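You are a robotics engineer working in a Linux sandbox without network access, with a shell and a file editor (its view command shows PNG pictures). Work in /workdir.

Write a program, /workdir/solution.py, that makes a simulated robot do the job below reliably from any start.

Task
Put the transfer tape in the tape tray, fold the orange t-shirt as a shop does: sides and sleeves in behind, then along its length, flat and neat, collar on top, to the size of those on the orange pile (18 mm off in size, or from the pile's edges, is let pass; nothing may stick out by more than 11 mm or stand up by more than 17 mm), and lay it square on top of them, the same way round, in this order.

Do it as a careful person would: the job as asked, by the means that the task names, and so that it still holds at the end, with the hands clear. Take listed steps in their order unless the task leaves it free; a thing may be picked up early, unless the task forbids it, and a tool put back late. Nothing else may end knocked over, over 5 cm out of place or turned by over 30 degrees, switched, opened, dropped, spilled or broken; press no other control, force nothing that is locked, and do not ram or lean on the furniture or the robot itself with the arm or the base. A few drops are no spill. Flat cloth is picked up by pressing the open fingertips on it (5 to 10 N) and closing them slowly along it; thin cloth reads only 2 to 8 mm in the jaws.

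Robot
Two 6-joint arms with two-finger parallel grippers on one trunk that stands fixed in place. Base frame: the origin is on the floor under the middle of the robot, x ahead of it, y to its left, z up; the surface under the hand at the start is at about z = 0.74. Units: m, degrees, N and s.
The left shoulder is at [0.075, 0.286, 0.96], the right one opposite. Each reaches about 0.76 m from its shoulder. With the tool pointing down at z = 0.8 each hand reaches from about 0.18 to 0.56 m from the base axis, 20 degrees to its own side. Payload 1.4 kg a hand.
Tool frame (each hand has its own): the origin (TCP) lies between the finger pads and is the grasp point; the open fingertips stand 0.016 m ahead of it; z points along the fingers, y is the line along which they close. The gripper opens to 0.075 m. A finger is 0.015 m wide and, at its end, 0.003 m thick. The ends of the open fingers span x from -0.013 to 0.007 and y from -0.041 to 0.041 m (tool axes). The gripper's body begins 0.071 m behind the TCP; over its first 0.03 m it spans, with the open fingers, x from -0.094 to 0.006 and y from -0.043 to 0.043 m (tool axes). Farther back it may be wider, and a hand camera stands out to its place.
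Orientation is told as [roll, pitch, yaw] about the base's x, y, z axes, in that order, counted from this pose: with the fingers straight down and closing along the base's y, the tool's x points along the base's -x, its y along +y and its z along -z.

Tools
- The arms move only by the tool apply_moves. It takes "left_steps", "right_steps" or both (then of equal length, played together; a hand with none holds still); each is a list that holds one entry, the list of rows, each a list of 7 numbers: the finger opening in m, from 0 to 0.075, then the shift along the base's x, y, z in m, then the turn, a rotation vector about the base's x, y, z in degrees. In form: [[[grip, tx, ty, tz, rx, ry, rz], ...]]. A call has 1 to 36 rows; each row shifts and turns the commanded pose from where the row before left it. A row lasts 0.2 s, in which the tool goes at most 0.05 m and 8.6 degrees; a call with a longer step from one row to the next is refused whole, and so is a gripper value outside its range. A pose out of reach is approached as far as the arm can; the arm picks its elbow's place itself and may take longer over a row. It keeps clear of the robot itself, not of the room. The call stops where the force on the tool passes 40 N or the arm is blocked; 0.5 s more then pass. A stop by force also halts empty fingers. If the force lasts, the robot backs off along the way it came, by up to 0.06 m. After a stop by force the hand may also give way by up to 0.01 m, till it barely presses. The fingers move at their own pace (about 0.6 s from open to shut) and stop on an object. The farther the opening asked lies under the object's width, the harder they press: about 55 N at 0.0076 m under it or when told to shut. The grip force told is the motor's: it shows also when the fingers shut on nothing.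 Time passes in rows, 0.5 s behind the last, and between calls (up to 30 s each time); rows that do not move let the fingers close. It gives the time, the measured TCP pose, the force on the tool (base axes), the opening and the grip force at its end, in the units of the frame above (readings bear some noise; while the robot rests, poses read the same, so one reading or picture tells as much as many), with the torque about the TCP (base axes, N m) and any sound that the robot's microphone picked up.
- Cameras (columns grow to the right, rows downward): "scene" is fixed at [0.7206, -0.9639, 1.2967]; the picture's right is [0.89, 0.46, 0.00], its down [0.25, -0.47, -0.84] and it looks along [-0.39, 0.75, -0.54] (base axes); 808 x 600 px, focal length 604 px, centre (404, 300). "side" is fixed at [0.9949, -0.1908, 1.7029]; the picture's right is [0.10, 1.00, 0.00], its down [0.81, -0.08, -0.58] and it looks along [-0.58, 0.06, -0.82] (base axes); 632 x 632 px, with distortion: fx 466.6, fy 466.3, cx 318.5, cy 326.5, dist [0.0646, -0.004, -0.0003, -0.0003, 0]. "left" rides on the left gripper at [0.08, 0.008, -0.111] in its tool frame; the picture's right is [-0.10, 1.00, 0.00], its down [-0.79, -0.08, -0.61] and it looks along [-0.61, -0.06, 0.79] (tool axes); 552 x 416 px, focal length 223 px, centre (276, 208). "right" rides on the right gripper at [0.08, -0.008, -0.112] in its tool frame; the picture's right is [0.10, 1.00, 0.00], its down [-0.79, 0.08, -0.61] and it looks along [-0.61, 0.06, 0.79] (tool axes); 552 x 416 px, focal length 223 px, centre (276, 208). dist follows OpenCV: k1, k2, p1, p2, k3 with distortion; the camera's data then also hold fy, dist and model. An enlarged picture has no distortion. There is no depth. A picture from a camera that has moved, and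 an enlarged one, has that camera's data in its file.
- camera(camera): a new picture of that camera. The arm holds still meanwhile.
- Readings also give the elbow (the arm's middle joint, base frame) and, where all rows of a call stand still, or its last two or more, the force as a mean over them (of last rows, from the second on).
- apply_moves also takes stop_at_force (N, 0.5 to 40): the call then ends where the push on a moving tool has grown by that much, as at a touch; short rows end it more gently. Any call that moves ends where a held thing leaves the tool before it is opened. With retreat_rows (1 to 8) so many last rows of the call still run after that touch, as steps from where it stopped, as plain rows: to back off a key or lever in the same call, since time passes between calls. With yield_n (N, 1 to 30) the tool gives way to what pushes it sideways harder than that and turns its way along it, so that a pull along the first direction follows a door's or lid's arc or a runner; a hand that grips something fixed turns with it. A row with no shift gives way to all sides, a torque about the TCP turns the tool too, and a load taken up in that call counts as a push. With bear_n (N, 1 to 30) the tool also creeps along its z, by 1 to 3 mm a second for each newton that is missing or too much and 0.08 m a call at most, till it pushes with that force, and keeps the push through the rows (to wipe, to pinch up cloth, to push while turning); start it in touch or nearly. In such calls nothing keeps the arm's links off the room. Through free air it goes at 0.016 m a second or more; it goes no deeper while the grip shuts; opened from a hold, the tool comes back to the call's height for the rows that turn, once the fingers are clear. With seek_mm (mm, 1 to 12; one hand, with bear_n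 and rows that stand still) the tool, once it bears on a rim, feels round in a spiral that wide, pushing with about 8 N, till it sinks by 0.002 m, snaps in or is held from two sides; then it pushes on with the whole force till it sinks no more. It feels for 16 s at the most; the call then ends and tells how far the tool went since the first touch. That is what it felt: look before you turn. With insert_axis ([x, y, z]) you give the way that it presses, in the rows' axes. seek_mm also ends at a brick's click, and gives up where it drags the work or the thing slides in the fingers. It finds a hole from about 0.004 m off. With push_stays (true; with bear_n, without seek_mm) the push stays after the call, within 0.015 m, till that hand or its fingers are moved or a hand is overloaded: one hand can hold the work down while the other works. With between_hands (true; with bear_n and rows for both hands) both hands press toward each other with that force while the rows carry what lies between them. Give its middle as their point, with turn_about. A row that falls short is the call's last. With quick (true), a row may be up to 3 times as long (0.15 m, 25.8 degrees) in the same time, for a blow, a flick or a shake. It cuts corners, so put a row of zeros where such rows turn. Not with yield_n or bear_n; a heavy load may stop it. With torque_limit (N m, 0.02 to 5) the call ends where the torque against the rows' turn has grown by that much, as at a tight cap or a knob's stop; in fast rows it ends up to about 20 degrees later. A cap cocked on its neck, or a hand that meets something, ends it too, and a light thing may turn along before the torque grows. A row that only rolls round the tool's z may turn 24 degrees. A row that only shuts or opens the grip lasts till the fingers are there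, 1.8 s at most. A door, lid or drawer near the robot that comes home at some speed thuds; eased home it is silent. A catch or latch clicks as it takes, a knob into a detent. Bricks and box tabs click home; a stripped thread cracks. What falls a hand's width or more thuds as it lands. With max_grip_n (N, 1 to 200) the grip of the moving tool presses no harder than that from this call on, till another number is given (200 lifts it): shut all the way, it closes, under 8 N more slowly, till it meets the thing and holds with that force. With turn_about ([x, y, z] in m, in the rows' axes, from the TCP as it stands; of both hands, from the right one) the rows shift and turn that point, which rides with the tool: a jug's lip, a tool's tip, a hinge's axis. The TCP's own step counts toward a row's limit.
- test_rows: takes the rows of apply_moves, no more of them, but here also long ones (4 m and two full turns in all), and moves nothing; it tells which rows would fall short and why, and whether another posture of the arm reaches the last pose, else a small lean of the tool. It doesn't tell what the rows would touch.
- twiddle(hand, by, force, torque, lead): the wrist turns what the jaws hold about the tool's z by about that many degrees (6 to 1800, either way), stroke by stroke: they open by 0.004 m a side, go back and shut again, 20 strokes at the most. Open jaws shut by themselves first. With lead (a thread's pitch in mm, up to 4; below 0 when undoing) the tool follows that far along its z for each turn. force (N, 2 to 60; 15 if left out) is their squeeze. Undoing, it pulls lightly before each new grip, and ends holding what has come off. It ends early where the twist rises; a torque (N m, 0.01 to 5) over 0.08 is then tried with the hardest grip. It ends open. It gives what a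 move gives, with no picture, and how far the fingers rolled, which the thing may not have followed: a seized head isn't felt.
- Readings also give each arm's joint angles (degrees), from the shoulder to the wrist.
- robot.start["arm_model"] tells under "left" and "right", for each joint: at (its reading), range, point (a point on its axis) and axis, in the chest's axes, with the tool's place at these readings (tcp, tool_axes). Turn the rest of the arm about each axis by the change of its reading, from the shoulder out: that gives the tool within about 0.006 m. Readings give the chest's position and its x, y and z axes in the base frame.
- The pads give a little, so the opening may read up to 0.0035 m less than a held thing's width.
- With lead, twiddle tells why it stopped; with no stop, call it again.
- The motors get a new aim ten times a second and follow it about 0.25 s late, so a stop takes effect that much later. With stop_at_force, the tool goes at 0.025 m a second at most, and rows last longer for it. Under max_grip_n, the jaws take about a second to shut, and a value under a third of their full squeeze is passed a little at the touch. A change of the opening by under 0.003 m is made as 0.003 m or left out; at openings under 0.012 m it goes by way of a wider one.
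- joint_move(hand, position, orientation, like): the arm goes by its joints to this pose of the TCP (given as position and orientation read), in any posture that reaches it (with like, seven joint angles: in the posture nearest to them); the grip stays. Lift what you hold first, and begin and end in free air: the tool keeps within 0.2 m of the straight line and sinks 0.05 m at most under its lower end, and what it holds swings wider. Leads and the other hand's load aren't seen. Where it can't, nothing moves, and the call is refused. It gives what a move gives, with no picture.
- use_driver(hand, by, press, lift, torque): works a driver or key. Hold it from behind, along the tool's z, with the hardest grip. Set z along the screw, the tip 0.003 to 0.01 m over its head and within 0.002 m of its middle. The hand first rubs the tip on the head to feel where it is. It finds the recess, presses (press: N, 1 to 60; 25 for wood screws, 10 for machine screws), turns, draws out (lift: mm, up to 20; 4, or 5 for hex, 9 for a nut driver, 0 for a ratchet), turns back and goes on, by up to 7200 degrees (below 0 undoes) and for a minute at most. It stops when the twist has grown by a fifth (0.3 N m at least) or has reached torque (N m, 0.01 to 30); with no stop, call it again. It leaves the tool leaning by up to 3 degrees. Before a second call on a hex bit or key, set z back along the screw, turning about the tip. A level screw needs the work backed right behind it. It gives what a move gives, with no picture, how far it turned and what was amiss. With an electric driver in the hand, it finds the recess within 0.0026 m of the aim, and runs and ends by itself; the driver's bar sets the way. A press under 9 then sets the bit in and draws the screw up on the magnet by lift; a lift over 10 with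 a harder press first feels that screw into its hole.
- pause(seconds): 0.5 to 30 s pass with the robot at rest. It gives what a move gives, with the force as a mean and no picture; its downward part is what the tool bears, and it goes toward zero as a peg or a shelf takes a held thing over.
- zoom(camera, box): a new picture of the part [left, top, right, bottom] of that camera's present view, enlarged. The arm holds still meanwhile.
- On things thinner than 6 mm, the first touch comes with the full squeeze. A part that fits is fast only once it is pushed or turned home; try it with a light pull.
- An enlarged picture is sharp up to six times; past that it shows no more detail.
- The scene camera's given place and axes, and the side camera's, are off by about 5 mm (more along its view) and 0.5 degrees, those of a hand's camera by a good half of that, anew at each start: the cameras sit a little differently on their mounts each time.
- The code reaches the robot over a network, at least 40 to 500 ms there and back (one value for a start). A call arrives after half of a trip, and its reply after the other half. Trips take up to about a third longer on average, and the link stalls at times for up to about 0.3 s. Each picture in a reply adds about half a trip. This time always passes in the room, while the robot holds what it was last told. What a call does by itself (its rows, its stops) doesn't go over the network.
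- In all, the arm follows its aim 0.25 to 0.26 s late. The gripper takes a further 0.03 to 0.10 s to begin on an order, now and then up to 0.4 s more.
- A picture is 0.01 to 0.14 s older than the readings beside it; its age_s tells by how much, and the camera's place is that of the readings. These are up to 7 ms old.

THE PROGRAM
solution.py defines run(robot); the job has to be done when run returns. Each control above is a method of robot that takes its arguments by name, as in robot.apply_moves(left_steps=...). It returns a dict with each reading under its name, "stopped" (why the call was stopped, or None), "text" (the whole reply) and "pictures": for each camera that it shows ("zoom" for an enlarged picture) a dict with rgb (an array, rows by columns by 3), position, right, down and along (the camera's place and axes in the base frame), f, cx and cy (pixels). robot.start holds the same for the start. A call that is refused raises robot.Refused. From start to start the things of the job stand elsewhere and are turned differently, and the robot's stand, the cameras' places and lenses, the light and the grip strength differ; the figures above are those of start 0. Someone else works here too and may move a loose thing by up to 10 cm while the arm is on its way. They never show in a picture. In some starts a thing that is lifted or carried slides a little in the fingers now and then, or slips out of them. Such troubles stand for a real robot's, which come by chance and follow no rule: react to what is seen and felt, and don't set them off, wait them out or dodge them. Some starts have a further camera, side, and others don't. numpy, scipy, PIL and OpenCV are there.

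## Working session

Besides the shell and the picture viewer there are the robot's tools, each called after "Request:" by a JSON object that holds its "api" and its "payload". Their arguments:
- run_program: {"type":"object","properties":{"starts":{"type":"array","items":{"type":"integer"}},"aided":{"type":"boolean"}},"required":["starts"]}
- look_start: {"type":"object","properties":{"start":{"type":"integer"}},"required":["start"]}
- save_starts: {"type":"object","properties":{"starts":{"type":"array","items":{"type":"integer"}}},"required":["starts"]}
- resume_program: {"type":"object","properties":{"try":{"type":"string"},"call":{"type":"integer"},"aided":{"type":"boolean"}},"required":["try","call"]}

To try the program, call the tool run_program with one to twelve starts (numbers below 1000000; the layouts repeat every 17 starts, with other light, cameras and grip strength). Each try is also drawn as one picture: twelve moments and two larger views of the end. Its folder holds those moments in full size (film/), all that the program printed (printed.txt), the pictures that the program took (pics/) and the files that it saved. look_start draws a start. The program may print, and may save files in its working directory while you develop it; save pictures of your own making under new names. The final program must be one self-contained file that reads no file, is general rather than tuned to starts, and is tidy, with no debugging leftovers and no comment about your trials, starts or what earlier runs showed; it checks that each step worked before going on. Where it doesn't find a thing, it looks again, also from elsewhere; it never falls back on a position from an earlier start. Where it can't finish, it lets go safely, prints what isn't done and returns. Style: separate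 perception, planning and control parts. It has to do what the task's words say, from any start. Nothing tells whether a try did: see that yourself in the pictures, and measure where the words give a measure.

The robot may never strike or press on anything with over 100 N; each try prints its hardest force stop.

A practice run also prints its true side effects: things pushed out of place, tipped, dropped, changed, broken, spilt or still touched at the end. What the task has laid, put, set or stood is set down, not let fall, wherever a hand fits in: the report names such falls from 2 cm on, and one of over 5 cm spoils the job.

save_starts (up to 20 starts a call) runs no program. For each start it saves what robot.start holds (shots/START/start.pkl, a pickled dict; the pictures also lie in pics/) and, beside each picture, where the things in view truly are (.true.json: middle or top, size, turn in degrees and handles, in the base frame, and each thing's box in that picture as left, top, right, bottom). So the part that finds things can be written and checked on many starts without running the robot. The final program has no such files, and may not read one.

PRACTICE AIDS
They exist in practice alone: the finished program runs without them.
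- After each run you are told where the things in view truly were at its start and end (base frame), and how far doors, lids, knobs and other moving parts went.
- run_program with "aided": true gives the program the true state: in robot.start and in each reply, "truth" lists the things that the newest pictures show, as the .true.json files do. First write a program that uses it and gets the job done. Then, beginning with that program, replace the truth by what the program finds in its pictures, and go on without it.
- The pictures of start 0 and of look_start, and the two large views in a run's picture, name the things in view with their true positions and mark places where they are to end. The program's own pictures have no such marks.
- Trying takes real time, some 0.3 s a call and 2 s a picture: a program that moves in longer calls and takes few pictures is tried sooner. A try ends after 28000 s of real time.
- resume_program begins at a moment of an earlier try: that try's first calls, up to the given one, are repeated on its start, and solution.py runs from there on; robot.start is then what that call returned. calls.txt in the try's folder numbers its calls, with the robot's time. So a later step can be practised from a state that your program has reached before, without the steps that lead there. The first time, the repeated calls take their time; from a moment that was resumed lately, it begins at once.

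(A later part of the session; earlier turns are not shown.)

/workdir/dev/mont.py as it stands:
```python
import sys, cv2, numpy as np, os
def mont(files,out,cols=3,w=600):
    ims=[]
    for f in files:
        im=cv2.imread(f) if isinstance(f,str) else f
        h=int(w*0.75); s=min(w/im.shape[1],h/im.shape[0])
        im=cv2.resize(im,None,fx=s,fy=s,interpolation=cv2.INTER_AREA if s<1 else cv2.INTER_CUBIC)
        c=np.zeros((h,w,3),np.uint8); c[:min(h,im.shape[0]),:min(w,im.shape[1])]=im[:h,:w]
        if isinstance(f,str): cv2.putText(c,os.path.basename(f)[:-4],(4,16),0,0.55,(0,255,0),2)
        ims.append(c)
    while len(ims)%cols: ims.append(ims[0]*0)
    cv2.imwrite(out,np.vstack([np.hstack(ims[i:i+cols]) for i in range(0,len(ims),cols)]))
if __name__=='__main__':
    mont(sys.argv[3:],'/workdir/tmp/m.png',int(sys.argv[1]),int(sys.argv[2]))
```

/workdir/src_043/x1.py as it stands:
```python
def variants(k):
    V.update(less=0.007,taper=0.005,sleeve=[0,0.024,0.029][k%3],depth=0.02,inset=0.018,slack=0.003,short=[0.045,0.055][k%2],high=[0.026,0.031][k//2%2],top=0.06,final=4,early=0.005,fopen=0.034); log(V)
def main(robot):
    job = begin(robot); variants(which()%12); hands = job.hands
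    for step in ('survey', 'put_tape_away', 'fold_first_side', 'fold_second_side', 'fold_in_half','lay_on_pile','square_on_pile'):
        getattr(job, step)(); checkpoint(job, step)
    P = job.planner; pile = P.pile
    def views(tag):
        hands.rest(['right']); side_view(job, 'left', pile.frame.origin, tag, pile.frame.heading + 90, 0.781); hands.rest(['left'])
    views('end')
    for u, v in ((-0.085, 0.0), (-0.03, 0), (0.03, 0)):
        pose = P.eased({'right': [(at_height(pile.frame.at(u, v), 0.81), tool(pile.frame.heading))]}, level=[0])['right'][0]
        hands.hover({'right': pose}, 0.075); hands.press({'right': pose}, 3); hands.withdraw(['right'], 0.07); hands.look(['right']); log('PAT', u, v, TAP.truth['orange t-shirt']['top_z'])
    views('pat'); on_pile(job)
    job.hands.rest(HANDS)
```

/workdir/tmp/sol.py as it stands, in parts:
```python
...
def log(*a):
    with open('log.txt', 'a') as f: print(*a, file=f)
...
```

```bash
cd /workdir; cat > tmp/v6.py <<'E'
import re,glob,sys,numpy as np
np.set_printoptions(precision=2,suppress=True,linewidth=200)
num=lambda s:[float(x) for x in re.findall(r'-?\d+\.?\d*(?:e-?\d+)?',s)]
X=[]
for run in ('033','043','044'):
  for d in sorted(glob.glob(f'runs/{run}_start*')):
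    L=open(d+'/log.txt').read().split('\n')
    on=[l for l in L if 'ONPILE' in l]
    if not on or d.endswith('368'): continue
    p=[num(l) for l in L if l.startswith('pile')][-1]; i=max(i for i,l in enumerate(L) if l.startswith('packet')); k=num(L[i])
    t=eval(L[i+1].split('TRUTH')[1].rsplit('}',1)[0].strip()+'}'); c=np.array(t['corners'])[:,:2]; m=c.mean(0); c=c[np.argsort(np.arctan2(*(c-m).T[::-1]))]
    th0=np.mean(np.degrees(np.arctan2(*(c-m).T[::-1]))%90-45)
    a=np.radians(p[3]); R=np.array([[np.cos(a),np.sin(a)],[-np.sin(a),np.cos(a)]]); pk=1000*R@(np.array(k[:2])-p[:2])
    tr=[num(l)[0] for l in L[i:] if 'trailer' in l]; last={'033':45,'044':43}.get(run) or tr[0]+4
    lift=[num(l) for l in L[i:] if l.startswith('   lift')][0]; car=[num(l) for l in L[i:] if l.startswith('   carried')][:2]; sh=[num(l) for l in L[i:] if l.startswith('   shut')][0]
    o=num(on[0]); A=o[3:5]
    tang=lambda e:(R@np.array(e[:2]))@[0.61,-0.79]
    X.append([int(d[-3:]),int(d[-3:])%17,last,pk[0],k[3]-p[3],th0,k[6]*1000,k[5]*1000,lift[3]*1000,tang(car[0]),tang(car[1]),*m,*A,o[2]-(last-43)])
X=np.array(X); names='s lay last u0 head th0 W L gap e1 e2 mu mv Au Av y'.split(); print(names)
for r in X[np.argsort(X[:,-1])]: print(' '.join('%6.1f'%x for x in r))
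print(dict(zip(names,np.corrcoef(X.T)[-1].round(2))))
E
python3 tmp/v6.py; python3 dev/mont.py 4 380 runs/044_start3{72,73,71,63,70,69,64,66}/z01_drag_scene.jpg
```

```text
['s', 'lay', 'last', 'u0', 'head', 'th0', 'W', 'L', 'gap', 'e1', 'e2', 'mu', 'mv', 'Au', 'Av', 'y']
 372.0   15.0   43.0   67.4   47.8    0.2  220.8  237.9    6.2   -0.6   12.8    3.5    2.5 -113.0  -95.0   -7.8
 373.0   16.0   43.0  149.9   46.5    0.5  219.3  243.7    4.3   -0.8    7.1   -0.5   -2.2 -108.0  -99.0   -4.2
 371.0   14.0   43.0  156.2   45.9    2.5  224.6  241.1    6.6    1.5    2.1    6.2   -1.2  -91.0  -98.0   -3.8
 350.0   10.0   42.1  147.6   47.5   -0.6  213.3  240.5    7.1   -0.7    6.0   -0.8    3.8 -114.0 -100.0   -2.5
 363.0    6.0   43.0  150.2   42.4   -0.8  216.1  244.2    6.2    0.6    1.5    3.2    2.5 -109.0 -100.0   -2.3
 355.0   15.0   39.1   70.6   46.7    0.8  215.6  247.6    7.6    0.8    7.9    0.0    1.2 -127.0  -99.0   -1.9
 362.0    5.0   43.0  151.1   45.0    0.5  218.6  248.7    6.8    2.5    2.8    0.2   -0.2 -108.0 -103.0   -1.1
 356.0   16.0   43.3  142.9   51.0    1.7  218.9  244.4    5.1   -1.3    5.4    3.0   -3.5 -109.0 -108.0   -0.5
 338.0   15.0   45.0   67.8   48.6    0.9  219.9  238.2    4.3   -1.6    8.6    2.5   -2.0 -111.0 -109.0   -0.4
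 352.0   12.0   41.7  132.4   46.1   -1.3  219.3  234.0    7.0   -2.2    9.3    5.0    4.2 -116.0  -95.0    0.5
 340.0    0.0   45.0  155.6   44.5    0.2  219.3  240.3    6.5    2.3    1.9    1.2   -3.0 -118.0 -108.0    1.0
 337.0   14.0   45.0  152.6   45.6    1.2  211.6  224.4    4.8    1.9    2.9    4.2   -3.8 -102.0 -104.0    1.0
 365.0    8.0   43.0  145.9   44.5    1.0  223.7  238.6    6.2   -0.6    7.4    0.8   -1.5 -113.0 -107.0    1.1
 367.0   10.0   43.0  145.3   48.7   -0.3  220.0  244.5    5.8    0.9    6.0    1.8    2.0 -111.0 -110.0    1.6
 346.0    6.0   45.0  152.8   41.6    1.0  205.8  238.9    4.6    0.9    0.3    4.0   -1.8 -114.0  -98.0    1.7
 366.0    9.0   43.0  152.7   47.1    0.2  201.6  230.5    6.4   -0.9    4.1    1.5    1.2 -111.0 -103.0    2.1
 349.0    9.0   38.4  152.5   47.0    0.7  200.6  239.2    6.2    3.3    2.1   -1.0    0.2 -122.0 -100.0    2.2
 348.0    8.0   41.1  149.7   45.6   -0.4  209.7  243.0    6.7    0.8    3.8   -0.2   -0.5 -115.0 -103.0    2.4
 345.0    5.0   45.0  151.9   40.6    0.0  223.9  250.6    6.4   -0.2    2.5   -7.8    1.2 -123.0 -103.0    2.6
 354.0   14.0   46.7  156.7   42.6    0.7  222.5  243.4    7.0    1.9    1.6    3.5   -4.5 -105.0 -107.0    2.8
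 364.0    7.0   43.0  150.0   46.2    0.9  221.2  247.1    6.5    1.8    3.7    1.8    0.5 -111.0 -107.0    2.8
 339.0   16.0   45.0  142.3   49.2    2.3  227.4  242.4    5.9    0.0    3.2   -0.8   -2.0 -124.0 -111.0    2.8
 347.0    7.0   45.0  151.1   45.3    0.8  224.0  242.5    5.7   -0.0    3.0    0.5   -5.5 -117.0 -112.0    3.2
 361.0    4.0   41.7  142.1   45.2    0.1  204.3  241.7    5.1    0.2    1.9    4.2    1.0 -113.0  -98.0    3.3
 341.0    1.0   45.0  149.1   45.5    1.9  222.9  242.8    4.9    1.7    3.9    0.2    3.0 -119.0 -111.0    3.6
 357.0    0.0   42.3  150.5   46.1   -0.4  207.9  248.1    5.0    1.9    1.7    3.2   -0.8 -118.0  -98.0    3.9
 369.0   12.0   43.0  132.7   48.9    0.4  217.5  240.2    7.3    1.8    3.9    1.0   -1.0 -109.0 -107.0    5.0
 353.0   13.0   39.4  148.9   45.6   -0.1  200.1  245.6    6.5    2.4    1.4    3.2    1.2 -123.0 -100.0    5.1
 351.0   11.0   45.5  141.5   44.1    2.5  229.3  241.8    4.5    0.4    1.2    9.2   -3.0 -111.0 -113.0    5.8
 360.0    3.0   41.7  149.3   45.1    0.1  205.3  239.2    6.8   -0.2    4.0    0.8   -1.5 -116.0 -102.0    6.1
 342.0    2.0   45.0  141.9   49.3   -0.4  216.1  251.9    4.2   -0.6   -0.9   -2.5    1.0 -120.0  -96.0    6.1
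 370.0   13.0   43.0  147.8   45.8   -0.0  211.8  239.3    5.2    0.6    3.6    3.8    2.8 -113.0 -103.0    7.4
{'s': np.float64(-0.27), 'lay': np.float64(-0.38), 'last': np.float64(0.11), 'u0': np.float64(0.42), 'head': np.float64(-0.1), 'th0': np.float64(-0.03), 'W': np.float64(-0.23), 'L': np.float64(0.11), 'gap': np.float64(-0.17), 'e1': np.float64(0.22), 'e2': np.float64(-0.59), 'mu': np.float64(-0.03), 'mv': np.float64(-0.11), 'Au': np.float64(-0.33), 'Av': np.float64(-0.33), 'y': np.float64(1.0)}
```

View /workdir/tmp/m.png

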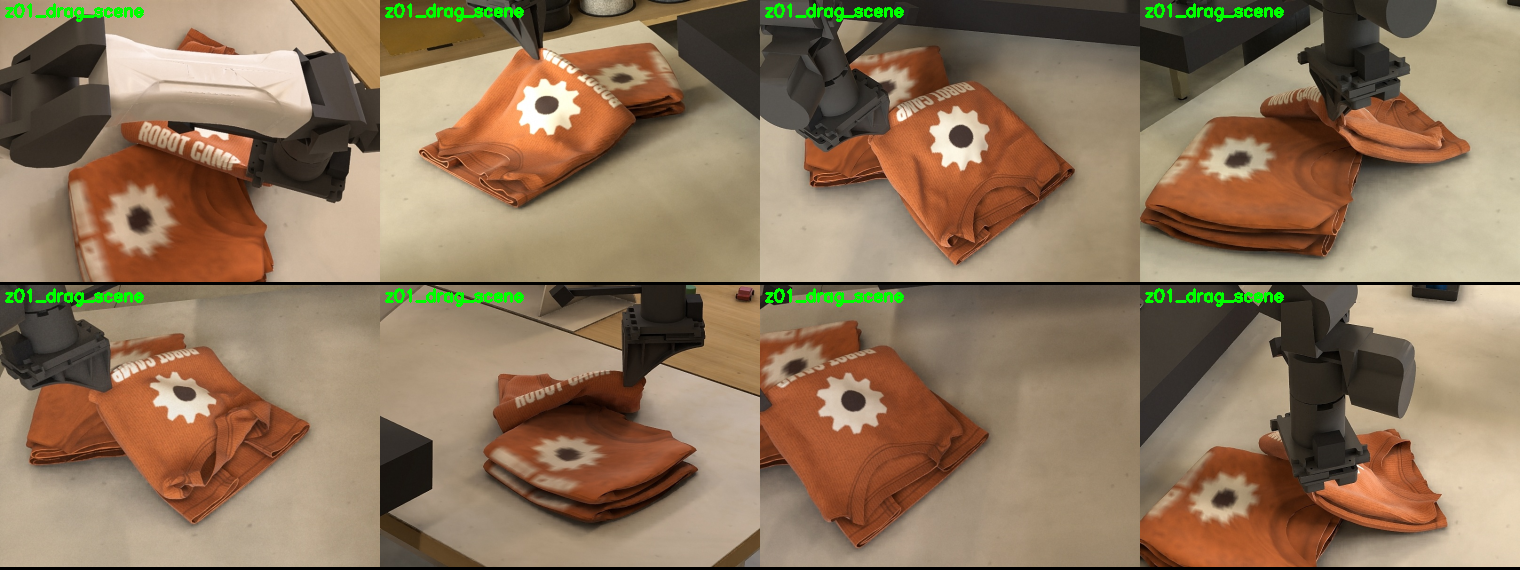

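```bash
cd /workdir/src; ls; wc -l *.py; cat build.sh; cat x1.py; cat a_base.py b_arm.py
```

```text
a_base.py
b_arm.py
build.sh
c_see.py
d_plan.py
e_ctl.py
ed.py
f_job.py
off.py
x1.py
x2.py
x3.py
x4.py
x5.py
x6.py
z_dev.py
   152 a_base.py
    85 b_arm.py
   470 c_see.py
   327 d_plan.py
   185 e_ctl.py
     4 ed.py
   317 f_job.py
    46 off.py
     7 x1.py
    29 x2.py
    30 x3.py
    12 x4.py
    26 x5.py
    14 x6.py
   103 z_dev.py
  1807 total
#!/bin/bash
cd /workdir/src; cat a_base.py b_arm.py c_see.py d_plan.py e_ctl.py f_job.py z_dev.py "$@" > ../solution.py; cp ../solution.py ../tmp/sol.py; python3 -m py_compile ../solution.py
def variants(k):
    V.update(less=0.002,short=0.042,high=0.031); log(V)
def main(robot):
    job = begin(robot); variants(which()%12); hands = job.hands
    for step in ('survey', 'put_tape_away', 'fold_first_side', 'fold_second_side', 'fold_in_half','lay_on_pile','square_on_pile'):
        getattr(job, step)(); checkpoint(job, step)
    job.hands.rest(HANDS)
"""Puts the transfer tape in its tray, shop-folds the orange t-shirt and lays it on the pile.

Everything is measured with the two hand cameras.  The arms' own errors are first found
from pictures of the flat shirt, so that all places below are true places in the base frame.
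A hand's pose is a pair: the point between its fingertips and the matrix of its tool axes.
"""
from collections import namedtuple
from contextlib import suppress
from itertools import product

import cv2
import numpy as np
from scipy.optimize import least_squares, nnls
from scipy.sparse import diags, kron
from scipy.spatial.transform import Rotation, Slerp

HANDS = ('left', 'right')
SIDE = {'left': 1, 'right': -1}
UP = np.array([0., 0., 1.])
FLAT = np.array([1., 1., 0.])
TABLE = 0.74
CLOTH = TABLE + 0.002

# Half of the flat shirt's outline, from the back of the neck: (toward the hem, sideways).
HALF_SHIRT = np.array([[0, 0], [-0.002, 0.025], [-0.008, 0.045], [-0.017, 0.058], [-0.004, 0.072],
                       [0.029, 0.157], [0.094, 0.273], [0.106, 0.282], [0.204, 0.221],
                       [0.191, 0.184], [0.484, 0.1825]])
COLLAR_POINT, SHOULDER_IN, SHOULDER_OUT, SLEEVE_TOP, SLEEVE_TIP, CUFF_END, ARMPIT, HEM = HALF_SHIRT[3:]
MIRROR = np.array([1, -1])
SHIRT = np.vstack([HALF_SHIRT * MIRROR, HALF_SHIRT[:0:-1]])
# The corners of a folded shirt: right end of the fold, both ends of the hem, left end of the fold.
DIAGONALS = np.array([[-1, -1], [1, -1], [1, 1], [-1, 1]])
CORNER_RADIUS = 0.14
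ROLL_HEIGHT = 0.02
TRAY_HEIGHT = 0.028

V = {}  # DEV
Box = namedtuple('Box', 'frame length width top shape', defaults=[None])


class Trouble(Exception):
    """A step cannot be finished."""


class Mishap(Trouble):
    """A try at a step has failed, but the step may be tried anew."""


# ---------------------------------------------------------------- geometry

def dot(a, b):
    return (a * b).sum(-1)


def length(a):
    return np.linalg.norm(a, axis=-1)


def unit(a):
    return a / np.maximum(length(a), 1e-9)[..., None]


def wrap(degrees):
    return (degrees + 180) % 360 - 180


def heading_of(vector):
    return np.degrees(np.arctan2(vector[..., 1], vector[..., 0]))


def toward(heading):
    return np.array([np.cos(np.radians(heading)), np.sin(np.radians(heading)), 0.])


def at_height(point, z):
    return np.array([point[0], point[1], z])


def turn(rotation_vector):
    return Rotation.from_rotvec(rotation_vector, degrees=True).as_matrix()


def turn_between(first, second):
    return Rotation.from_matrix(second @ first.T).as_rotvec(degrees=True)


def tool(yaw, lean=0., lean_heading=0.):
    """Tool axes with the fingers closing across `yaw` and leaning toward `lean_heading`."""
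    return turn(lean * toward(lean_heading - 90)) @ turn(yaw * UP) @ np.diag([-1., 1., -1.])


def footprint(box, inset=0.):
    return DIAGONALS * [box.length / 2 - inset, box.width / 2 - inset]


def nearest_side(points, polygon):
    """Signed distance of points from a counterclockwise polygon, and the nearest side's normal."""
    sides = np.roll(polygon, -1, 0) - polygon
    offsets = points[:, None] - polygon
    offsets = offsets - np.clip(dot(offsets, sides) / dot(sides, sides), 0, 1)[..., None] * sides
    nearest = length(offsets).argmin(1)
    offsets = offsets[np.arange(len(points)), nearest]
    normals = unit(sides[nearest, ::-1] * [1, -1])
    return length(offsets) * np.sign(dot(offsets, normals)), normals


def outside(points, box):
    """How far points lie outside a box's footprint; below zero within it."""
    beyond = np.abs(box.frame.local(points)) - np.array([box.length, box.width]) / 2
    return length(np.maximum(beyond, 0)) + np.minimum(beyond.max(-1), 0)


def rim(polygon, count=12):
    """Points all along a polygon's sides."""
    return np.linspace(polygon, np.roll(polygon, -1, 0), count, endpoint=False).reshape(-1, 2)


def corners_of(shape):
    """The points of a shape that lie farthest toward its four corners, in the order of DIAGONALS."""
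    return shape[(shape @ DIAGONALS.T).argmax(0)]


def shoulder_at(v):
    return np.array([np.interp(abs(v), HALF_SHIRT[:8, 1], HALF_SHIRT[:8, 0]), v])


def folded_outline(right=None, left=None):
    """The shirt's outline with its sides folded in at these distances from its middle."""
    def half(fold):
        return HALF_SHIRT if fold is None else np.vstack([HALF_SHIRT[:5], shoulder_at(fold), [HEM[0], fold]])

    return np.vstack([half(right) * MIRROR, half(left)[:0:-1]])


class Frame:
    """A place on the table, with `along` in its heading and `across` to the left of that."""

    def __init__(self, origin, heading):
        self.origin, self.heading = at_height(origin, CLOTH), float(heading)
        self.along, self.across = toward(heading), toward(heading + 90)
        self.axes = np.array([self.along, self.across])

    def at(self, u, v=0.):
        return self.origin + u * self.along + v * self.across

    def world(self, points):
        return self.origin + np.asarray(points) @ self.axes

    def local(self, points):
        return (points - self.origin) @ self.axes.T


# ---------------------------------------------------------------- the arms' build

FINGERTIP = np.array([-0.002, 0, 0.016])
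WRIST = np.array([-0.044, 0, -0.166]) - FINGERTIP
CAMERA = np.array([0.08, 0, -0.112]) - FINGERTIP
UPPER_ARM, FOREARM, WRIST_LINK, SHOULDER_OFFSET = 0.2636, 0.2525, 0.074, 0.02
HAND_BALLS = np.array([[-0.02, 0, -0.035], [-0.075, 0.028, -0.088], [-0.075, -0.028, -0.088],
                       [-0.015, 0.028, -0.088], [-0.015, -0.028, -0.088], [-0.044, 0, -0.13],
                       [0.08, 0, -0.115], [0.035, 0, -0.13]]) - FINGERTIP
BALL_RADII = np.array([0.025, 0.025, 0.025, 0.025, 0.025, 0.033, 0.023, 0.012,
                       0.036, 0.04, 0.04, 0.035, 0.035, 0.04])
# An arm's errors: joint zeros and sag (degrees), camera shift (mm), camera turn (degrees), base shift (mm).
USUAL_ERRORS = np.array([0, -2.7, 1.8, 0, 0, 0, 0, 1.2, -2, 5.5, 2, 5, 0, -2, 1.5, 0, 0, 0, 0, 0, -6.])
ERROR_SPREAD = np.array([0.5, 1.5, 1.5, 5, 2, 3, 1, 1, 1, 2, 2, 3, 3, 3, 3, 0.4, 0.4, 0.4, 25, 3, 5])


class Arm:
    """One arm's geometry, and the errors between its readings and its true poses."""

    def __init__(self, base):
        self.base = base
        self.errors = USUAL_ERRORS

    def joints(self, tips, axes):
        """Points and axes of the six joints, for a stack of poses."""
        fingers = axes[..., 2]
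        wrist = tips + axes @ WRIST
        out = unit((wrist - self.base) * FLAT)
        hinge = np.cross(UP, out)
        swivel = unit(np.cross(hinge, fingers))
        knuckle = wrist - WRIST_LINK * np.cross(swivel, hinge)
        shoulder = self.base + SHOULDER_OFFSET * out
        span = np.clip(length(knuckle - shoulder), 0.03, UPPER_ARM + FOREARM - 1e-3)[:, None]
        line = unit(knuckle - shoulder)
        foot = (UPPER_ARM ** 2 - FOREARM ** 2 + span ** 2) / (2 * span)
        elbow = shoulder + foot * line + np.sqrt(UPPER_ARM ** 2 - foot ** 2) * np.cross(line, hinge)
        return (np.stack([self.base + 0 * out, shoulder, elbow, knuckle, wrist, wrist], 1),
                np.stack([UP + 0 * out, hinge, hinge, hinge, swivel, fingers], 1))

    def posture(self, tips, axes):
        """How far poses go beyond the arm's range (about degrees), and balls that enclose it."""
        points, pivots = self.joints(tips, axes)
        _, shoulder, elbow, knuckle, wrist, _ = points.transpose(1, 0, 2)
        hinge, swivel, fingers = pivots[:, 1], pivots[:, 4], pivots[:, 5]

        def angle(first, second, about):
            return np.degrees(np.arctan2(dot(np.cross(first, second), about), dot(first, second)))

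        span = length(knuckle - shoulder - self.errors[18:] / 1000)
        beyond = np.c_[500 * (span - 0.492), 500 * (0.12 - span),
                       np.abs(angle(knuckle - elbow, wrist - knuckle, hinge) - 13.9 - self.errors[3]) - 82,
                       np.abs(np.degrees(np.arcsin(dot(fingers, hinge)))) - 75,
                       np.abs(angle(swivel, axes[..., 0], fingers)) - 110]
        hand = tips[:, None] + np.einsum('kij,bj->kbi', axes, HAND_BALLS)
        links = np.stack([wrist, wrist - 0.068 * swivel, knuckle, 0.7 * knuckle + 0.3 * elbow,
                          0.35 * knuckle + 0.65 * elbow, elbow], 1)
        return beyond, np.concatenate([hand, links], 1)

    def chain(self, reading):
        """The joints' points and axes at a read pose, and how the hand's weight loads them."""
        tip, axes = reading
        points, pivots = (part[0] for part in self.joints(tip[None], axes[None]))
        return points, pivots, dot(pivots, np.cross(tip - 0.116 * axes[:, 2] - points, -UP)) / 0.3

    def true_pose(self, reading):
        rotation, shift = displacement(self.chain(reading), self.errors)
        return rotation @ reading[0] + shift, rotation @ reading[1]

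    def reading_for(self, pose):
        reading = pose
        for _ in range(4):
            rotation, shift = displacement(self.chain(reading), self.errors)
            reading = (pose[0] - shift) @ rotation, rotation.T @ pose[1]
        return reading


def displacement(chain, errors):
    """The rotation and shift that lead from the hand as it is read to the true one."""
    points, pivots, loads = chain
    rotation, shift = np.eye(3), errors[18:] / 1000
    for point, step in zip(points, turn(pivots * (errors[:6] + loads * errors[6:12])[:, None])):
        rotation, shift = rotation @ step, shift + rotation @ (point - step @ point)
    return rotation, shift
```

```bash
cd /workdir/src; cat c_see.py
```

```text
# ---------------------------------------------------------------- perception

CELL = 0.004
MAP_CORNER = np.array([0.08, -0.84])
MAP_SHAPE = (172, 400)
MAP_POINTS = MAP_CORNER + CELL * np.indices(MAP_SHAPE).transpose(1, 2, 0)
FINGER_END = np.array([0.0075, 0.0015, 0.016])
FINGER_HULL = np.array([[0.007, -0.003, 0.021], [0.007, 0.006, 0.021], [0.007, 0.023, -0.04], [0.007, 0.023, -0.071],
                        [0.007, -0.003, -0.071], [-0.016, -0.003, 0.016], [-0.05, -0.003, -0.06]])
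BODY_HULL = np.array(list(product((-0.094, 0.008), (-0.05, 0.05), (-0.06, -0.11))))

Outline = namedtuple('Outline', 'points normals')
Line = namedtuple('Line', 'point normal')
Cloth = namedtuple('Cloth', 'frame shape marks')


def sample(image, pixels, outside=0.):
    pixels = pixels.astype(np.float32) - 0.5
    return cv2.remap(image, pixels[..., 0], pixels[..., 1], cv2.INTER_LINEAR,
                     borderMode=cv2.BORDER_CONSTANT, borderValue=outside)


def blobs(mask, least):
    contours = cv2.findContours(mask.astype(np.uint8), cv2.RETR_EXTERNAL, cv2.CHAIN_APPROX_NONE)[0]
    return [contour[:, 0] for contour in contours if cv2.contourArea(contour) >= least]


def opened(mask, size):
    return cv2.morphologyEx(mask.astype(np.uint8), cv2.MORPH_OPEN, np.ones((size, size))) > 0


class View:
    """One picture of a hand camera, sorted by colour, with the pose that the hand read."""

    def __init__(self, picture, arm, reading, gap):
        self.arm, self.reading, self.gap = arm, reading, gap
        self.chain = arm.chain(reading)
        self.focal, self.centre = picture['f'], np.array([picture['cx'], picture['cy']])
        self.given_place = np.array(picture['position'], float)
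        self.given_axes = Rotation.from_matrix(
            np.c_[picture['right'], picture['down'], picture['along']]).as_matrix()
        smooth = cv2.GaussianBlur(picture['rgb'].astype(np.float32), (0, 0), 0.7)
        red, self.green, blue = (np.ascontiguousarray(smooth[..., i]) for i in range(3))
        white, free = np.percentile(red, 90), ~self.gripper(red.shape)
        # Where a bright picture clips the red, the hue of green and blue stands in for it.
        self.red = np.maximum(red, (red > 240) * (3.3 * self.green - 2.7 * blue))
        self.redness = np.where(free, (self.red - self.green) / (self.red + self.green + 8), np.nan)
        yellowness = (self.green - blue) / (self.green + blue + 8)
        self.orange = opened((self.redness > 0.22) & (self.red > 0.28 * white), 3)
        self.pale = (np.abs(self.redness) < 0.13) & (np.abs(yellowness) < 0.2) & (self.green > 0.42 * white)
        self.dark = smooth.max(-1) < 0.36 * white
        self.azure = (blue - red) / (blue + red + 20) > 0.13
        self.edge, self.edge_normals = self.cloth_edge()

    def hand_pixels(self, points, errors):
        """Where points that are given in the tool frame show."""
        return self.pixels(self.reading[0] + (points - FINGERTIP) @ self.reading[1].T, self.mounted(errors))

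    def gripper(self, size):
        """The part of the picture that the hand itself covers."""
        mask, finger = np.zeros(size, np.uint8), FINGER_HULL + [0, self.gap / 2, 0]
        for part in (finger, finger * [1, -1, 1], BODY_HULL):
            cv2.fillPoly(mask, [cv2.convexHull(self.hand_pixels(part, self.arm.errors).astype(np.int32))], 1)
        return mask > 0

    def mounted(self, errors):
        """The camera's place and axes on the hand as it was read."""
        return self.given_place + self.given_axes @ errors[12:15] / 1000, self.given_axes @ turn(errors[15:18])

    def camera(self, errors=None):
        errors = self.arm.errors if errors is None else errors
        place, axes = self.mounted(errors)
        rotation, shift = displacement(self.chain, errors)
        return rotation @ place + shift, rotation @ axes

    def ground(self, pixels, z, errors=None):
        """Where the pixels' rays come down to the height z."""
        place, axes = self.camera(errors)
        rays = np.c_[(pixels - self.centre) / self.focal, np.ones(len(pixels))] @ axes.T
        return place + rays * ((z - place[2]) / np.minimum(rays[:, 2], -0.05))[:, None]

    def pixels(self, points, camera=None):
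        place, axes = camera or self.camera()
        seen = (points - place) @ axes
        return np.where(seen[..., 2:] > 0.02,
                        self.centre + self.focal * seen[..., :2] / np.maximum(seen[..., 2:], 0.02), -99.)

    def shows(self, image, points):
        """What a mask or channel of the picture holds at a grid of points."""
        return sample(image.astype(np.float32), self.pixels(points))

    def cloth_edge(self):
        """Subpixel points where orange cloth borders on something pale, with outward normals."""
        pixels = np.vstack(blobs(self.orange, 200) + [np.full((1, 2), -9)])[::2, None] + 0.5
        soft = cv2.GaussianBlur(self.orange.astype(np.float32), (0, 0), 2)
        slopes = [sample(cv2.Sobel(soft, cv2.CV_32F, *order), pixels) for order in ((1, 0), (0, 1))]
        normals = -unit(np.dstack(slopes))
        probes = pixels + np.linspace(-3, 4, 15)[:, None] * normals
        redness, green = sample(self.redness, probes, np.nan), sample(self.green, probes)
        step = redness[:, 0] - redness[:, -1]
        good = (step > 0.15) & (green[:, -1] > 0.78 * green[:, 0]) & np.isfinite(redness).all(1)
        share = np.clip((redness[good] - redness[good, -1:]) / step[good, None], 0, 1).mean(1)
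        return pixels[good, 0] + (7.5 * share - 3)[:, None] * normals[good, 0], normals[good, 0]

    def outline(self, z, errors=None):
        """The cloth's edge at the height z, and the distance that one pixel across it spans."""
        points = self.ground(self.edge, z, errors)
        tangents = self.ground(self.edge + self.edge_normals[:, ::-1] * [1, -1], z, errors) - points
        outward = self.ground(self.edge + self.edge_normals, z, errors) - points
        normals = unit(np.cross(tangents, UP))
        spans = dot(normals, outward)
        return Outline(points, normals * np.sign(spans)[:, None]), np.abs(spans)


def finger_end_pixels(view, errors):
    return view.hand_pixels((FINGER_END + [0, view.gap / 2, 0]) * [[1, -1, 1], [1, 1, 1]], errors)


def find_finger_ends(views):
    """Where one hand's fingertips show: they alone are dark in all of its pictures."""
    brightest = np.max([view.red for view in views], 0)
    steps = np.arange(-18, 18, 0.25)
    ends = []
    for expected in finger_end_pixels(views[0], USUAL_ERRORS):
        window = sample(brightest, expected + np.dstack(np.meshgrid(steps, steps)))
        labels = cv2.connectedComponents(opened(window < np.percentile(window, [3, 80]).mean(), 5).astype(np.uint8))[1]
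        rows, columns = np.nonzero(labels == labels[-1, window[-1].argmin()])
        ends.append(expected + [steps[columns[rows < rows.min() + 8]].mean(), steps[rows.min()]])
    return np.array(ends)


def calibrate(views, shirt):
    """Fits both arms' errors and the flat shirt's place to the pictures; gives the place and misfit."""
    size = len(ERROR_SPREAD)
    arms = {hand: views[hand][0].arm for hand in HANDS}
    ends = {hand: find_finger_ends(views[hand]) for hand in HANDS}
    homes = {hand: arm.base + [0.29, 0, -0.12] for hand, arm in arms.items()}
    home_chains = {hand: arm.chain((homes[hand], tool(0))) for hand, arm in arms.items()}

    def unpack(x):
        errors = {hand: USUAL_ERRORS + x[i * size:(i + 1) * size] * ERROR_SPREAD for i, hand in enumerate(HANDS)}
        return errors, Frame(shirt.at(*x[-3:-1] / 100), shirt.heading + x[-1])

    def matches(x, reach):
        errors, frame = unpack(x)
        for hand in HANDS:
            for view in views[hand]:
                outline, spans = view.outline(CLOTH, errors[hand])
                local = frame.local(outline.points)
                distances, normals = nearest_side(local, SHIRT)
                good = (np.abs(distances) < reach) & (dot(normals @ frame.axes, outline.normals) > 0.85)
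                good &= spans < 0.006
                if good.sum() > 10:
                    yield (hand, view, view.edge[good], normals[good],
                           dot(local, normals)[good] - distances[good], spans[good])

    def misfits(x, pairs):
        errors, frame = unpack(x)
        return [(dot(frame.local(view.ground(edge, CLOTH, errors[hand])), normals) - offsets) / spans
                for hand, view, edge, normals, offsets, spans in pairs]

    def costs(x, pairs, scale):
        errors, edges = unpack(x)[0], np.concatenate(misfits(x, pairs))
        parts = [np.sign(edges) * scale * np.sqrt(np.log1p((edges / scale) ** 2)) / 4, x[:-3]]
        for hand in HANDS:
            rotation, shift = displacement(home_chains[hand], errors[hand])
            parts.append((rotation @ homes[hand] + shift - homes[hand]) / 0.002)
            parts.append((finger_end_pixels(views[hand][0], errors[hand]) - ends[hand]).ravel() / 0.7)
        return np.concatenate(parts)

    x = np.zeros(2 * size + 3)
    for reach in (0.08, 0.05, 0.03, 0.018, 0.01, 0.007, 0.007):
        pairs = list(matches(x, reach))
        if any(sum(pair[0] == hand for pair in pairs) < 4 for hand in HANDS):
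            raise Trouble('too little of the flat shirt is in view')
        x = least_squares(costs, x, args=(pairs, 250 * reach), method='lm', x_scale=1., ftol=1e-3, max_nfev=400).x
    errors, frame = unpack(x)
    for hand in HANDS:
        arms[hand].errors = errors[hand]
    return frame, [np.sqrt(np.mean(misfit ** 2)) for misfit in misfits(x, pairs)]


def map_at(z):
    return np.dstack([MAP_POINTS, np.full(MAP_SHAPE, z)])


def cloth_map(views, z, pile=None):
    """The table's map with 1 where cloth shows, -1 where the table does and 0 where neither."""
    votes = 0
    for view in views:
        near = length(MAP_POINTS - view.camera()[0][:2]) < 1.8 * (view.camera()[0][2] - z)
        votes = votes + near * (view.shows(view.orange, map_at(z)) - view.shows(view.pale, map_at(z)))
    if pile:
        votes[outside(map_at(z), pile) < 0.015] = 0
    return np.clip(votes, -1, 1).astype(np.float32)


def match_shape(votes, shape, headings):
    """Where a polygon fits the cloth's map best: its frame, and the share of it that agrees."""
    middle = (shape.min(0) + shape.max(0)) / 2
    half = int(length(shape - middle).max() / CELL) + 8
    padded = np.pad(votes, half)
    best = (-np.inf, None)
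    for heading in headings:
        corners = Frame([0, 0], heading).world(shape - middle)[:, 1::-1] / CELL + half
        inside = cv2.fillPoly(np.zeros((2 * half + 1,) * 2, np.float32), [np.round(8 * corners).astype(np.int32)],
                              1, shift=3)
        stencil = 2 * inside - cv2.dilate(inside, np.ones((13, 13)))
        scores = cv2.matchTemplate(padded, stencil, cv2.TM_CCORR) / np.abs(stencil).sum()
        if scores.max() > best[0]:
            centre = Frame(MAP_POINTS[np.unravel_index(scores.argmax(), scores.shape)], heading)
            best = (scores.max(), Frame(centre.at(*-middle), heading))
    return best[::-1]


def outline_of(views, z, pile=None):
    """The cloth's edge from all views, without the coarsely seen parts and the pile's edge."""
    points, normals = [], []
    for view in views:
        outline, spans = view.outline(z)
        good = spans < 0.0035
        if pile:
            good &= (outside(view.ground(view.edge, (TABLE + pile.top) / 2), pile) > 0.025) | (
                dot(unit(outline.points - pile.frame.origin), outline.normals) < 0)
        points.append(outline.points[good])
        normals.append(outline.normals[good])
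    return Outline(np.vstack(points), np.vstack(normals))


def fit_side(outline, frame, start, end, reach=0.03):
    """The straight piece of the outline near a counterclockwise side, both in the frame's terms."""
    start, end = np.asarray(start, float), np.asarray(end, float)
    along, middle, half = unit(end - start), (start + end) / 2, length(end - start) / 2
    normal = along[::-1] * [1, -1]
    local = frame.local(outline.points) - middle
    s, offsets = local @ along, local @ normal
    near = (np.abs(s) < half) & (np.abs(offsets) < reach) & (outline.normals @ frame.axes.T @ normal > 0.8)
    if near.sum() < 8 or np.ptp(s[near]) < 0.6 * half:
        raise Trouble('an edge of the cloth is not where it should be')
    s, offsets = s[near], offsets[near]
    slope, offset = least_squares(lambda x: x[0] * s + x[1] - offsets, [0, np.median(offsets)],
                                  loss='cauchy', f_scale=0.002).x
    return Line(middle + offset * normal, unit(normal - slope * along))


def crossing(first, second):
    return np.linalg.solve([first.normal, second.normal],
                           [first.normal @ first.point, second.normal @ second.point])


def fit_shape(outline, frame, shape):
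    """Refines a polygon's frame so that it lies on the outline."""
    for reach in (0.03, 0.02, 0.012, 0.012):
        local = frame.local(outline.points)
        distances, normals = nearest_side(local, shape)
        good = (np.abs(distances) < reach) & (dot(normals @ frame.axes, outline.normals) > 0.85)
        if good.sum() < 30:
            raise Trouble('too little of the cloth is in view')
        slopes = np.c_[normals, dot(normals, local[:, ::-1] * [-1, 1])][good]
        u, v, angle = np.linalg.lstsq(slopes, distances[good], rcond=None)[0]
        frame = Frame(frame.at(u, v), frame.heading + np.degrees(angle))
    return frame


def find_tape(views):
    """The middle of the blue roll, from the view that shows it largest."""
    found = []
    for view in views:
        for blob in blobs(cv2.dilate(opened(view.azure, 2).astype(np.uint8), np.ones((3, 3))), 60):
            if (blob.min(0) < 2).any() or (blob.max(0) > 2 * view.centre - 3).any():
                continue
            hull = view.ground(cv2.convexHull(blob)[:, 0] + 0.5, TABLE + ROLL_HEIGHT / 2)
            centre, sides, _ = cv2.minAreaRect(hull[:, :2].astype(np.float32))
            if 0.1 < centre[0] < 0.75 and abs(centre[1]) < 0.8 and min(sides) > 0.02 and 0.045 < max(sides) < 0.085:
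                found.append((cv2.contourArea(blob), at_height(centre, TABLE)))
    return max(found, key=lambda item: item[0])[1] if found else None


def find_tray(views):
    """The dark tray that stands free on the table."""
    found = []
    for view in views:
        dark, pale = (view.shows(mask, map_at(TABLE + TRAY_HEIGHT / 2)) > 0.5 for mask in (view.dark, view.pale))
        for blob in blobs(opened(dark, 3), 0.007 / CELL ** 2):
            hull = cv2.convexHull(blob)
            inside = cv2.fillPoly(np.zeros(MAP_SHAPE, np.uint8), [hull], 1)
            ring = cv2.dilate(inside, np.ones((15, 15))) > cv2.dilate(inside, np.ones((7, 7)))
            corners = MAP_CORNER + CELL * cv2.boxPoints(cv2.minAreaRect(hull))[:, ::-1]
            short, long = sorted([corners[1] - corners[0], corners[2] - corners[1]], key=length)
            filled = cv2.contourArea(blob) * CELL ** 2 / (length(short) * length(long))
            if pale[ring].mean() > 0.6 and filled > 0.8 and 0.1 < length(short) < 0.14 and 0.115 < length(long) < 0.16:
                found.append((length(corners.mean(0) - view.camera()[0][:2]),
                              Box(Frame(corners.mean(0), heading_of(long)), length(long), length(short),
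                                  TABLE + TRAY_HEIGHT)))
    return min(found, key=lambda item: item[0])[1] if found else None


def tray_is_under(view, tray):
    """Whether no table shows within the tray's rim, in a picture taken over it."""
    edge = tray.frame.world(rim(footprint(tray, 0.016)))
    return view.shows(view.pale, edge[None] + TRAY_HEIGHT / 2 * UP).mean() < 0.15


def find_other_cloth(views, shirt):
    """The middle of the largest orange thing beside the flat shirt."""
    votes = cloth_map(views, TABLE + 0.03)
    votes[nearest_side(shirt.local(map_at(CLOTH).reshape(-1, 3)), SHIRT)[0].reshape(MAP_SHAPE) < 0.035] = 0
    found = blobs(opened(votes > 0.5, 5), 0.012 / CELL ** 2)
    if found:
        return at_height(MAP_CORNER + CELL * np.array(cv2.minAreaRect(max(found, key=cv2.contourArea))[0])[::-1], TABLE)
    return None


def find_hub(views, near, heights):
    """The dark hub of the printed gear, at the height where the views agree on it best."""
    sightings = []
    for view in views:
        islands = []
        contours, nesting = cv2.findContours(view.pale.astype(np.uint8), cv2.RETR_CCOMP, cv2.CHAIN_APPROX_NONE)
        for contour, links in zip(contours, nesting[0]):
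            if links[3] >= 0 and cv2.contourArea(contour) > 40:
                centre, sides, _ = cv2.minAreaRect(view.ground(contour[:, 0] + 0.5, np.mean(heights))[:, :2].astype(np.float32))
                pixel = view.pixels(at_height(centre, np.mean(heights))[None])
                if 0.02 < min(sides) and max(sides) < 0.05 and sample(view.red, pixel[None]) < 0.6 * np.median(view.red[view.orange]):
                    islands.append((length(centre - near[:2]), pixel))
        if islands and min(islands)[0] < 0.12:
            sightings.append((view, min(islands)[1]))
    if len(sightings) < min(2, len(heights)):
        raise Trouble('the print is not to be seen')
    places = np.array([[view.ground(pixel, z)[0] for view, pixel in sightings] for z in heights])
    return places[places.std(1).sum(1).argmin()].mean(0)


def silhouette(views, inner, z):
    """The outline of the piece of cloth round a point, as all views leave it at the height z."""
    steps = np.arange(-0.3, 0.3, 0.001)
    grid = at_height(inner, z) + np.dstack([*np.meshgrid(steps, steps), np.zeros((len(steps),) * 2)])

    def piece(mask):
        return next((blob for blob in blobs(mask, 10000)
                     if cv2.pointPolygonTest(cv2.convexHull(blob), (len(steps) // 2,) * 2, False) > 0), None)

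    cloth = bare = np.zeros(grid.shape[:2], bool)
    for view in views:
        place = view.camera()[0]
        orange, within = view.shows(view.orange, grid) > 0.5, np.zeros(cloth.shape, np.uint8)
        blob = piece(orange)
        if blob is not None and cv2.contourArea(blob) > 0.75 * cv2.contourArea(cv2.convexHull(blob)):
            within = cv2.erode(cv2.fillPoly(within, [cv2.convexHull(blob)], 1), np.ones((13, 13)))
        steep = length((grid - place) * FLAT) < 1.3 * (place[2] - z)
        pale = view.shows(view.pale, grid) > 0.5
        cloth, bare = cloth | orange | (pale & (within > 0)), bare | (steep & pale & (within == 0))
    blob = piece(opened(cloth & ~bare, 7))
    if blob is None:
        raise Trouble('the cloth is not where it should be')
    columns, rows = blob.T
    points = grid[rows, columns]
    normals = unit(np.cross(UP, np.roll(points, -4, 0) - np.roll(points, 4, 0)))
    sure = cv2.dilate(bare.astype(np.uint8), np.ones((9, 9)))[rows, columns] > 0
    return Outline(points[sure], normals[sure])


def edge_before(outline, frame, v):
    """How far along a frame the cloth begins at a distance v across it."""
    local = frame.local(outline.points)
    near = (np.abs(local[:, 1] - v) < 0.005) & (outline.normals @ frame.along < -0.3)
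    if near.sum() < 3:
        raise Trouble('an edge of the cloth is not in view')
    return np.percentile(local[near, 0], 70)


def box_round(outline, collar, top):
    """The box round a folded shirt whose collar lies roughly in the given heading."""
    hull = outline.points[cv2.convexHull(outline.points[:, :2].astype(np.float32), returnPoints=False)[:, 0]]
    centre, _, angle = cv2.minAreaRect(hull[:, :2].astype(np.float32))
    heading = min(angle + np.arange(4) * 90, key=lambda heading: abs(wrap(heading - collar)))
    steps = np.linspace(-0.07, 0.07, 9)
    for _ in range(3):
        frame = Frame(centre, wrap(heading))
        edge = rim(frame.local(hull), 40)
        edge = edge[edge[:, 0].argsort()]
        sides = [np.interp(steps, *edge[edge[:, 1] * sign > 0.05].T) for sign in (1, -1)]
        heading += np.degrees(np.polyfit(steps, np.mean(sides, 0), 1)[0])
    low, high = frame.local(hull).min(0), frame.local(hull).max(0)
    frame = Frame(frame.at(*(low + high) / 2), frame.heading)
    box = Box(frame, *(high - low), top, frame.local(hull))
    if not (0.17 < box.width < 0.27 and 0.19 < box.length < 0.29):
        raise Trouble('the cloth has not the size of a folded shirt')
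    return box


def find_pile(views, near):
    """The top shirt of the pile, whose collar lies on the far side from the print, and the print's hub."""
    hub = find_hub(views, near, TABLE + np.arange(0.015, 0.08, 0.001))
    outline = silhouette(views, hub, hub[2] - 0.003)
    centre = cv2.minAreaRect(outline.points[:, :2].astype(np.float32))[0]
    return box_round(outline, heading_of(centre - hub[:2]), hub[2]), hub


def find_packet(views, expected):
    """The folded shirt on the table."""
    return box_round(silhouette(views, expected.origin, TABLE + 0.008), expected.heading, TABLE + 0.025)


def find_on_pile(views, packet, pile):
    """The folded shirt on the pile and its corners, from what it adds to the pile's outline."""
    points = silhouette(views, pile.frame.origin, pile.top + 0.006).points
    directions = np.array([toward(heading) for heading in range(0, 360, 5)]).T
    seen, bare = (points @ directions).max(0), (pile.frame.world(pile.shape) @ directions).max(0)

    def placed(x):
        return Frame(pile.frame.at(*x[:2]), pile.frame.heading + np.degrees(x[2] / CORNER_RADIUS))

    def misfits(x):
        return np.r_[np.maximum((placed(x).world(packet.shape) @ directions).max(0) + x[3], bare) - seen, 3 * x[3]]

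    best = min((least_squares(misfits, guess + (0,), loss='soft_l1', f_scale=0.003, max_nfev=25)
                for guess in product((-0.015, 0.015), repeat=3)), key=lambda fit: fit.cost)
    log('   on pile misfit %.1f grown %.1f' % (1000 * np.sqrt(np.mean(best.fun ** 2)), 1000 * best.x[3]))  # DEV
    if np.sqrt(np.mean(best.fun ** 2)) > 0.012:
        raise Trouble('the shirt on the pile has lost its shape')
    frame = placed(best.x)
    outermost = frame.world(corners_of(frame.local(points)))
    in_sight = nearest_side(pile.frame.local(outermost), pile.shape)[0] > 0.004
    return packet._replace(frame=frame), np.where(in_sight[:, None], outermost, frame.world(corners_of(packet.shape)))


def lies_at(views, frame, shape, pile):
    """Whether the pictures bear out that cloth of this shape lies in the frame."""
    votes = cloth_map(views, CLOTH + 0.004)
    points, votes = map_at(CLOTH)[votes != 0], votes[votes != 0]
    beyond = nearest_side(frame.local(points), shape)[0]
    telling = (np.abs(np.abs(beyond) - 0.035) < 0.015) & (outside(points, pile) > 0.06)
    log('   lies_at', (votes * beyond > 0)[telling].sum(), telling.sum())  # DEV
    return (votes * beyond > 0)[telling].sum() <= 0.15 * telling.sum()


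def measure_open_side(shirt, outline, half):
    """With one side folded in: that fold, the free corner of the hem, and the free cuff from the sleeve's tip."""
    near = fit_side(outline, shirt, (0.45, half), (0.05, half))
    side, hem, cuff, top = (fit_side(outline, shirt, start * MIRROR, end * MIRROR) for start, end in (
        (ARMPIT + [0.14, 0], HEM), (HEM, HEM * [1, 0]), (SLEEVE_TIP, CUFF_END), (SHOULDER_OUT, SLEEVE_TOP)))
    fold = Frame(shirt.at(*near.point), shirt.heading + heading_of(near.normal) - 90)
    return (Frame(fold.at(-near.point[0]), fold.heading), shirt.at(*crossing(side, hem)),
            Frame(shirt.at(*crossing(cuff, top)), shirt.heading + heading_of(cuff.normal) + 90))


def measure_strip(shirt, outline, half):
    """With both sides in: the frame midway between the folds, the width, and the shoulders' edges by the folds."""
    left = fit_side(outline, shirt, (0.46, half), (0.04, half))
    right = fit_side(outline, shirt, (0.04, -half), (0.46, -half))
    middle = Frame(shirt.at(*(left.point + right.point) / 2), shirt.heading + heading_of(left.normal - right.normal) - 90)
    strip, width, shoulders = Frame(middle.at(-0.25), middle.heading), left.point[1] - right.point[1], {}
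    for hand, side in SIDE.items():
        fold = side * width / 2
        with suppress(Trouble):
            fold = fit_side(outline, strip, *[(0.03, fold), (0.09, fold)][::-side], 0.04).point[1]
        v = fold - side * 0.018
        shoulders[hand] = np.array([edge_before(outline, strip, v), v])
    log('   taper %.1f' % wrap(heading_of(left.normal) - heading_of(-right.normal)))  # DEV
    return strip, width, shoulders


def find_hem(outline, strip, width):
    """The middle of the hem, after the strip was lifted by its shoulders."""
    hem = fit_side(outline, strip, (0.22, -0.08), (0.22, 0.08), 0.08)
    end = hem.point[0]
    right = fit_side(outline, strip, (end - 0.08, -width / 2), (end - 0.005, -width / 2), 0.04)
    corner = Frame(strip.at(*crossing(hem, right)), strip.heading + heading_of(hem.normal))
    return Frame(corner.at(0, width / 2), corner.heading)
```

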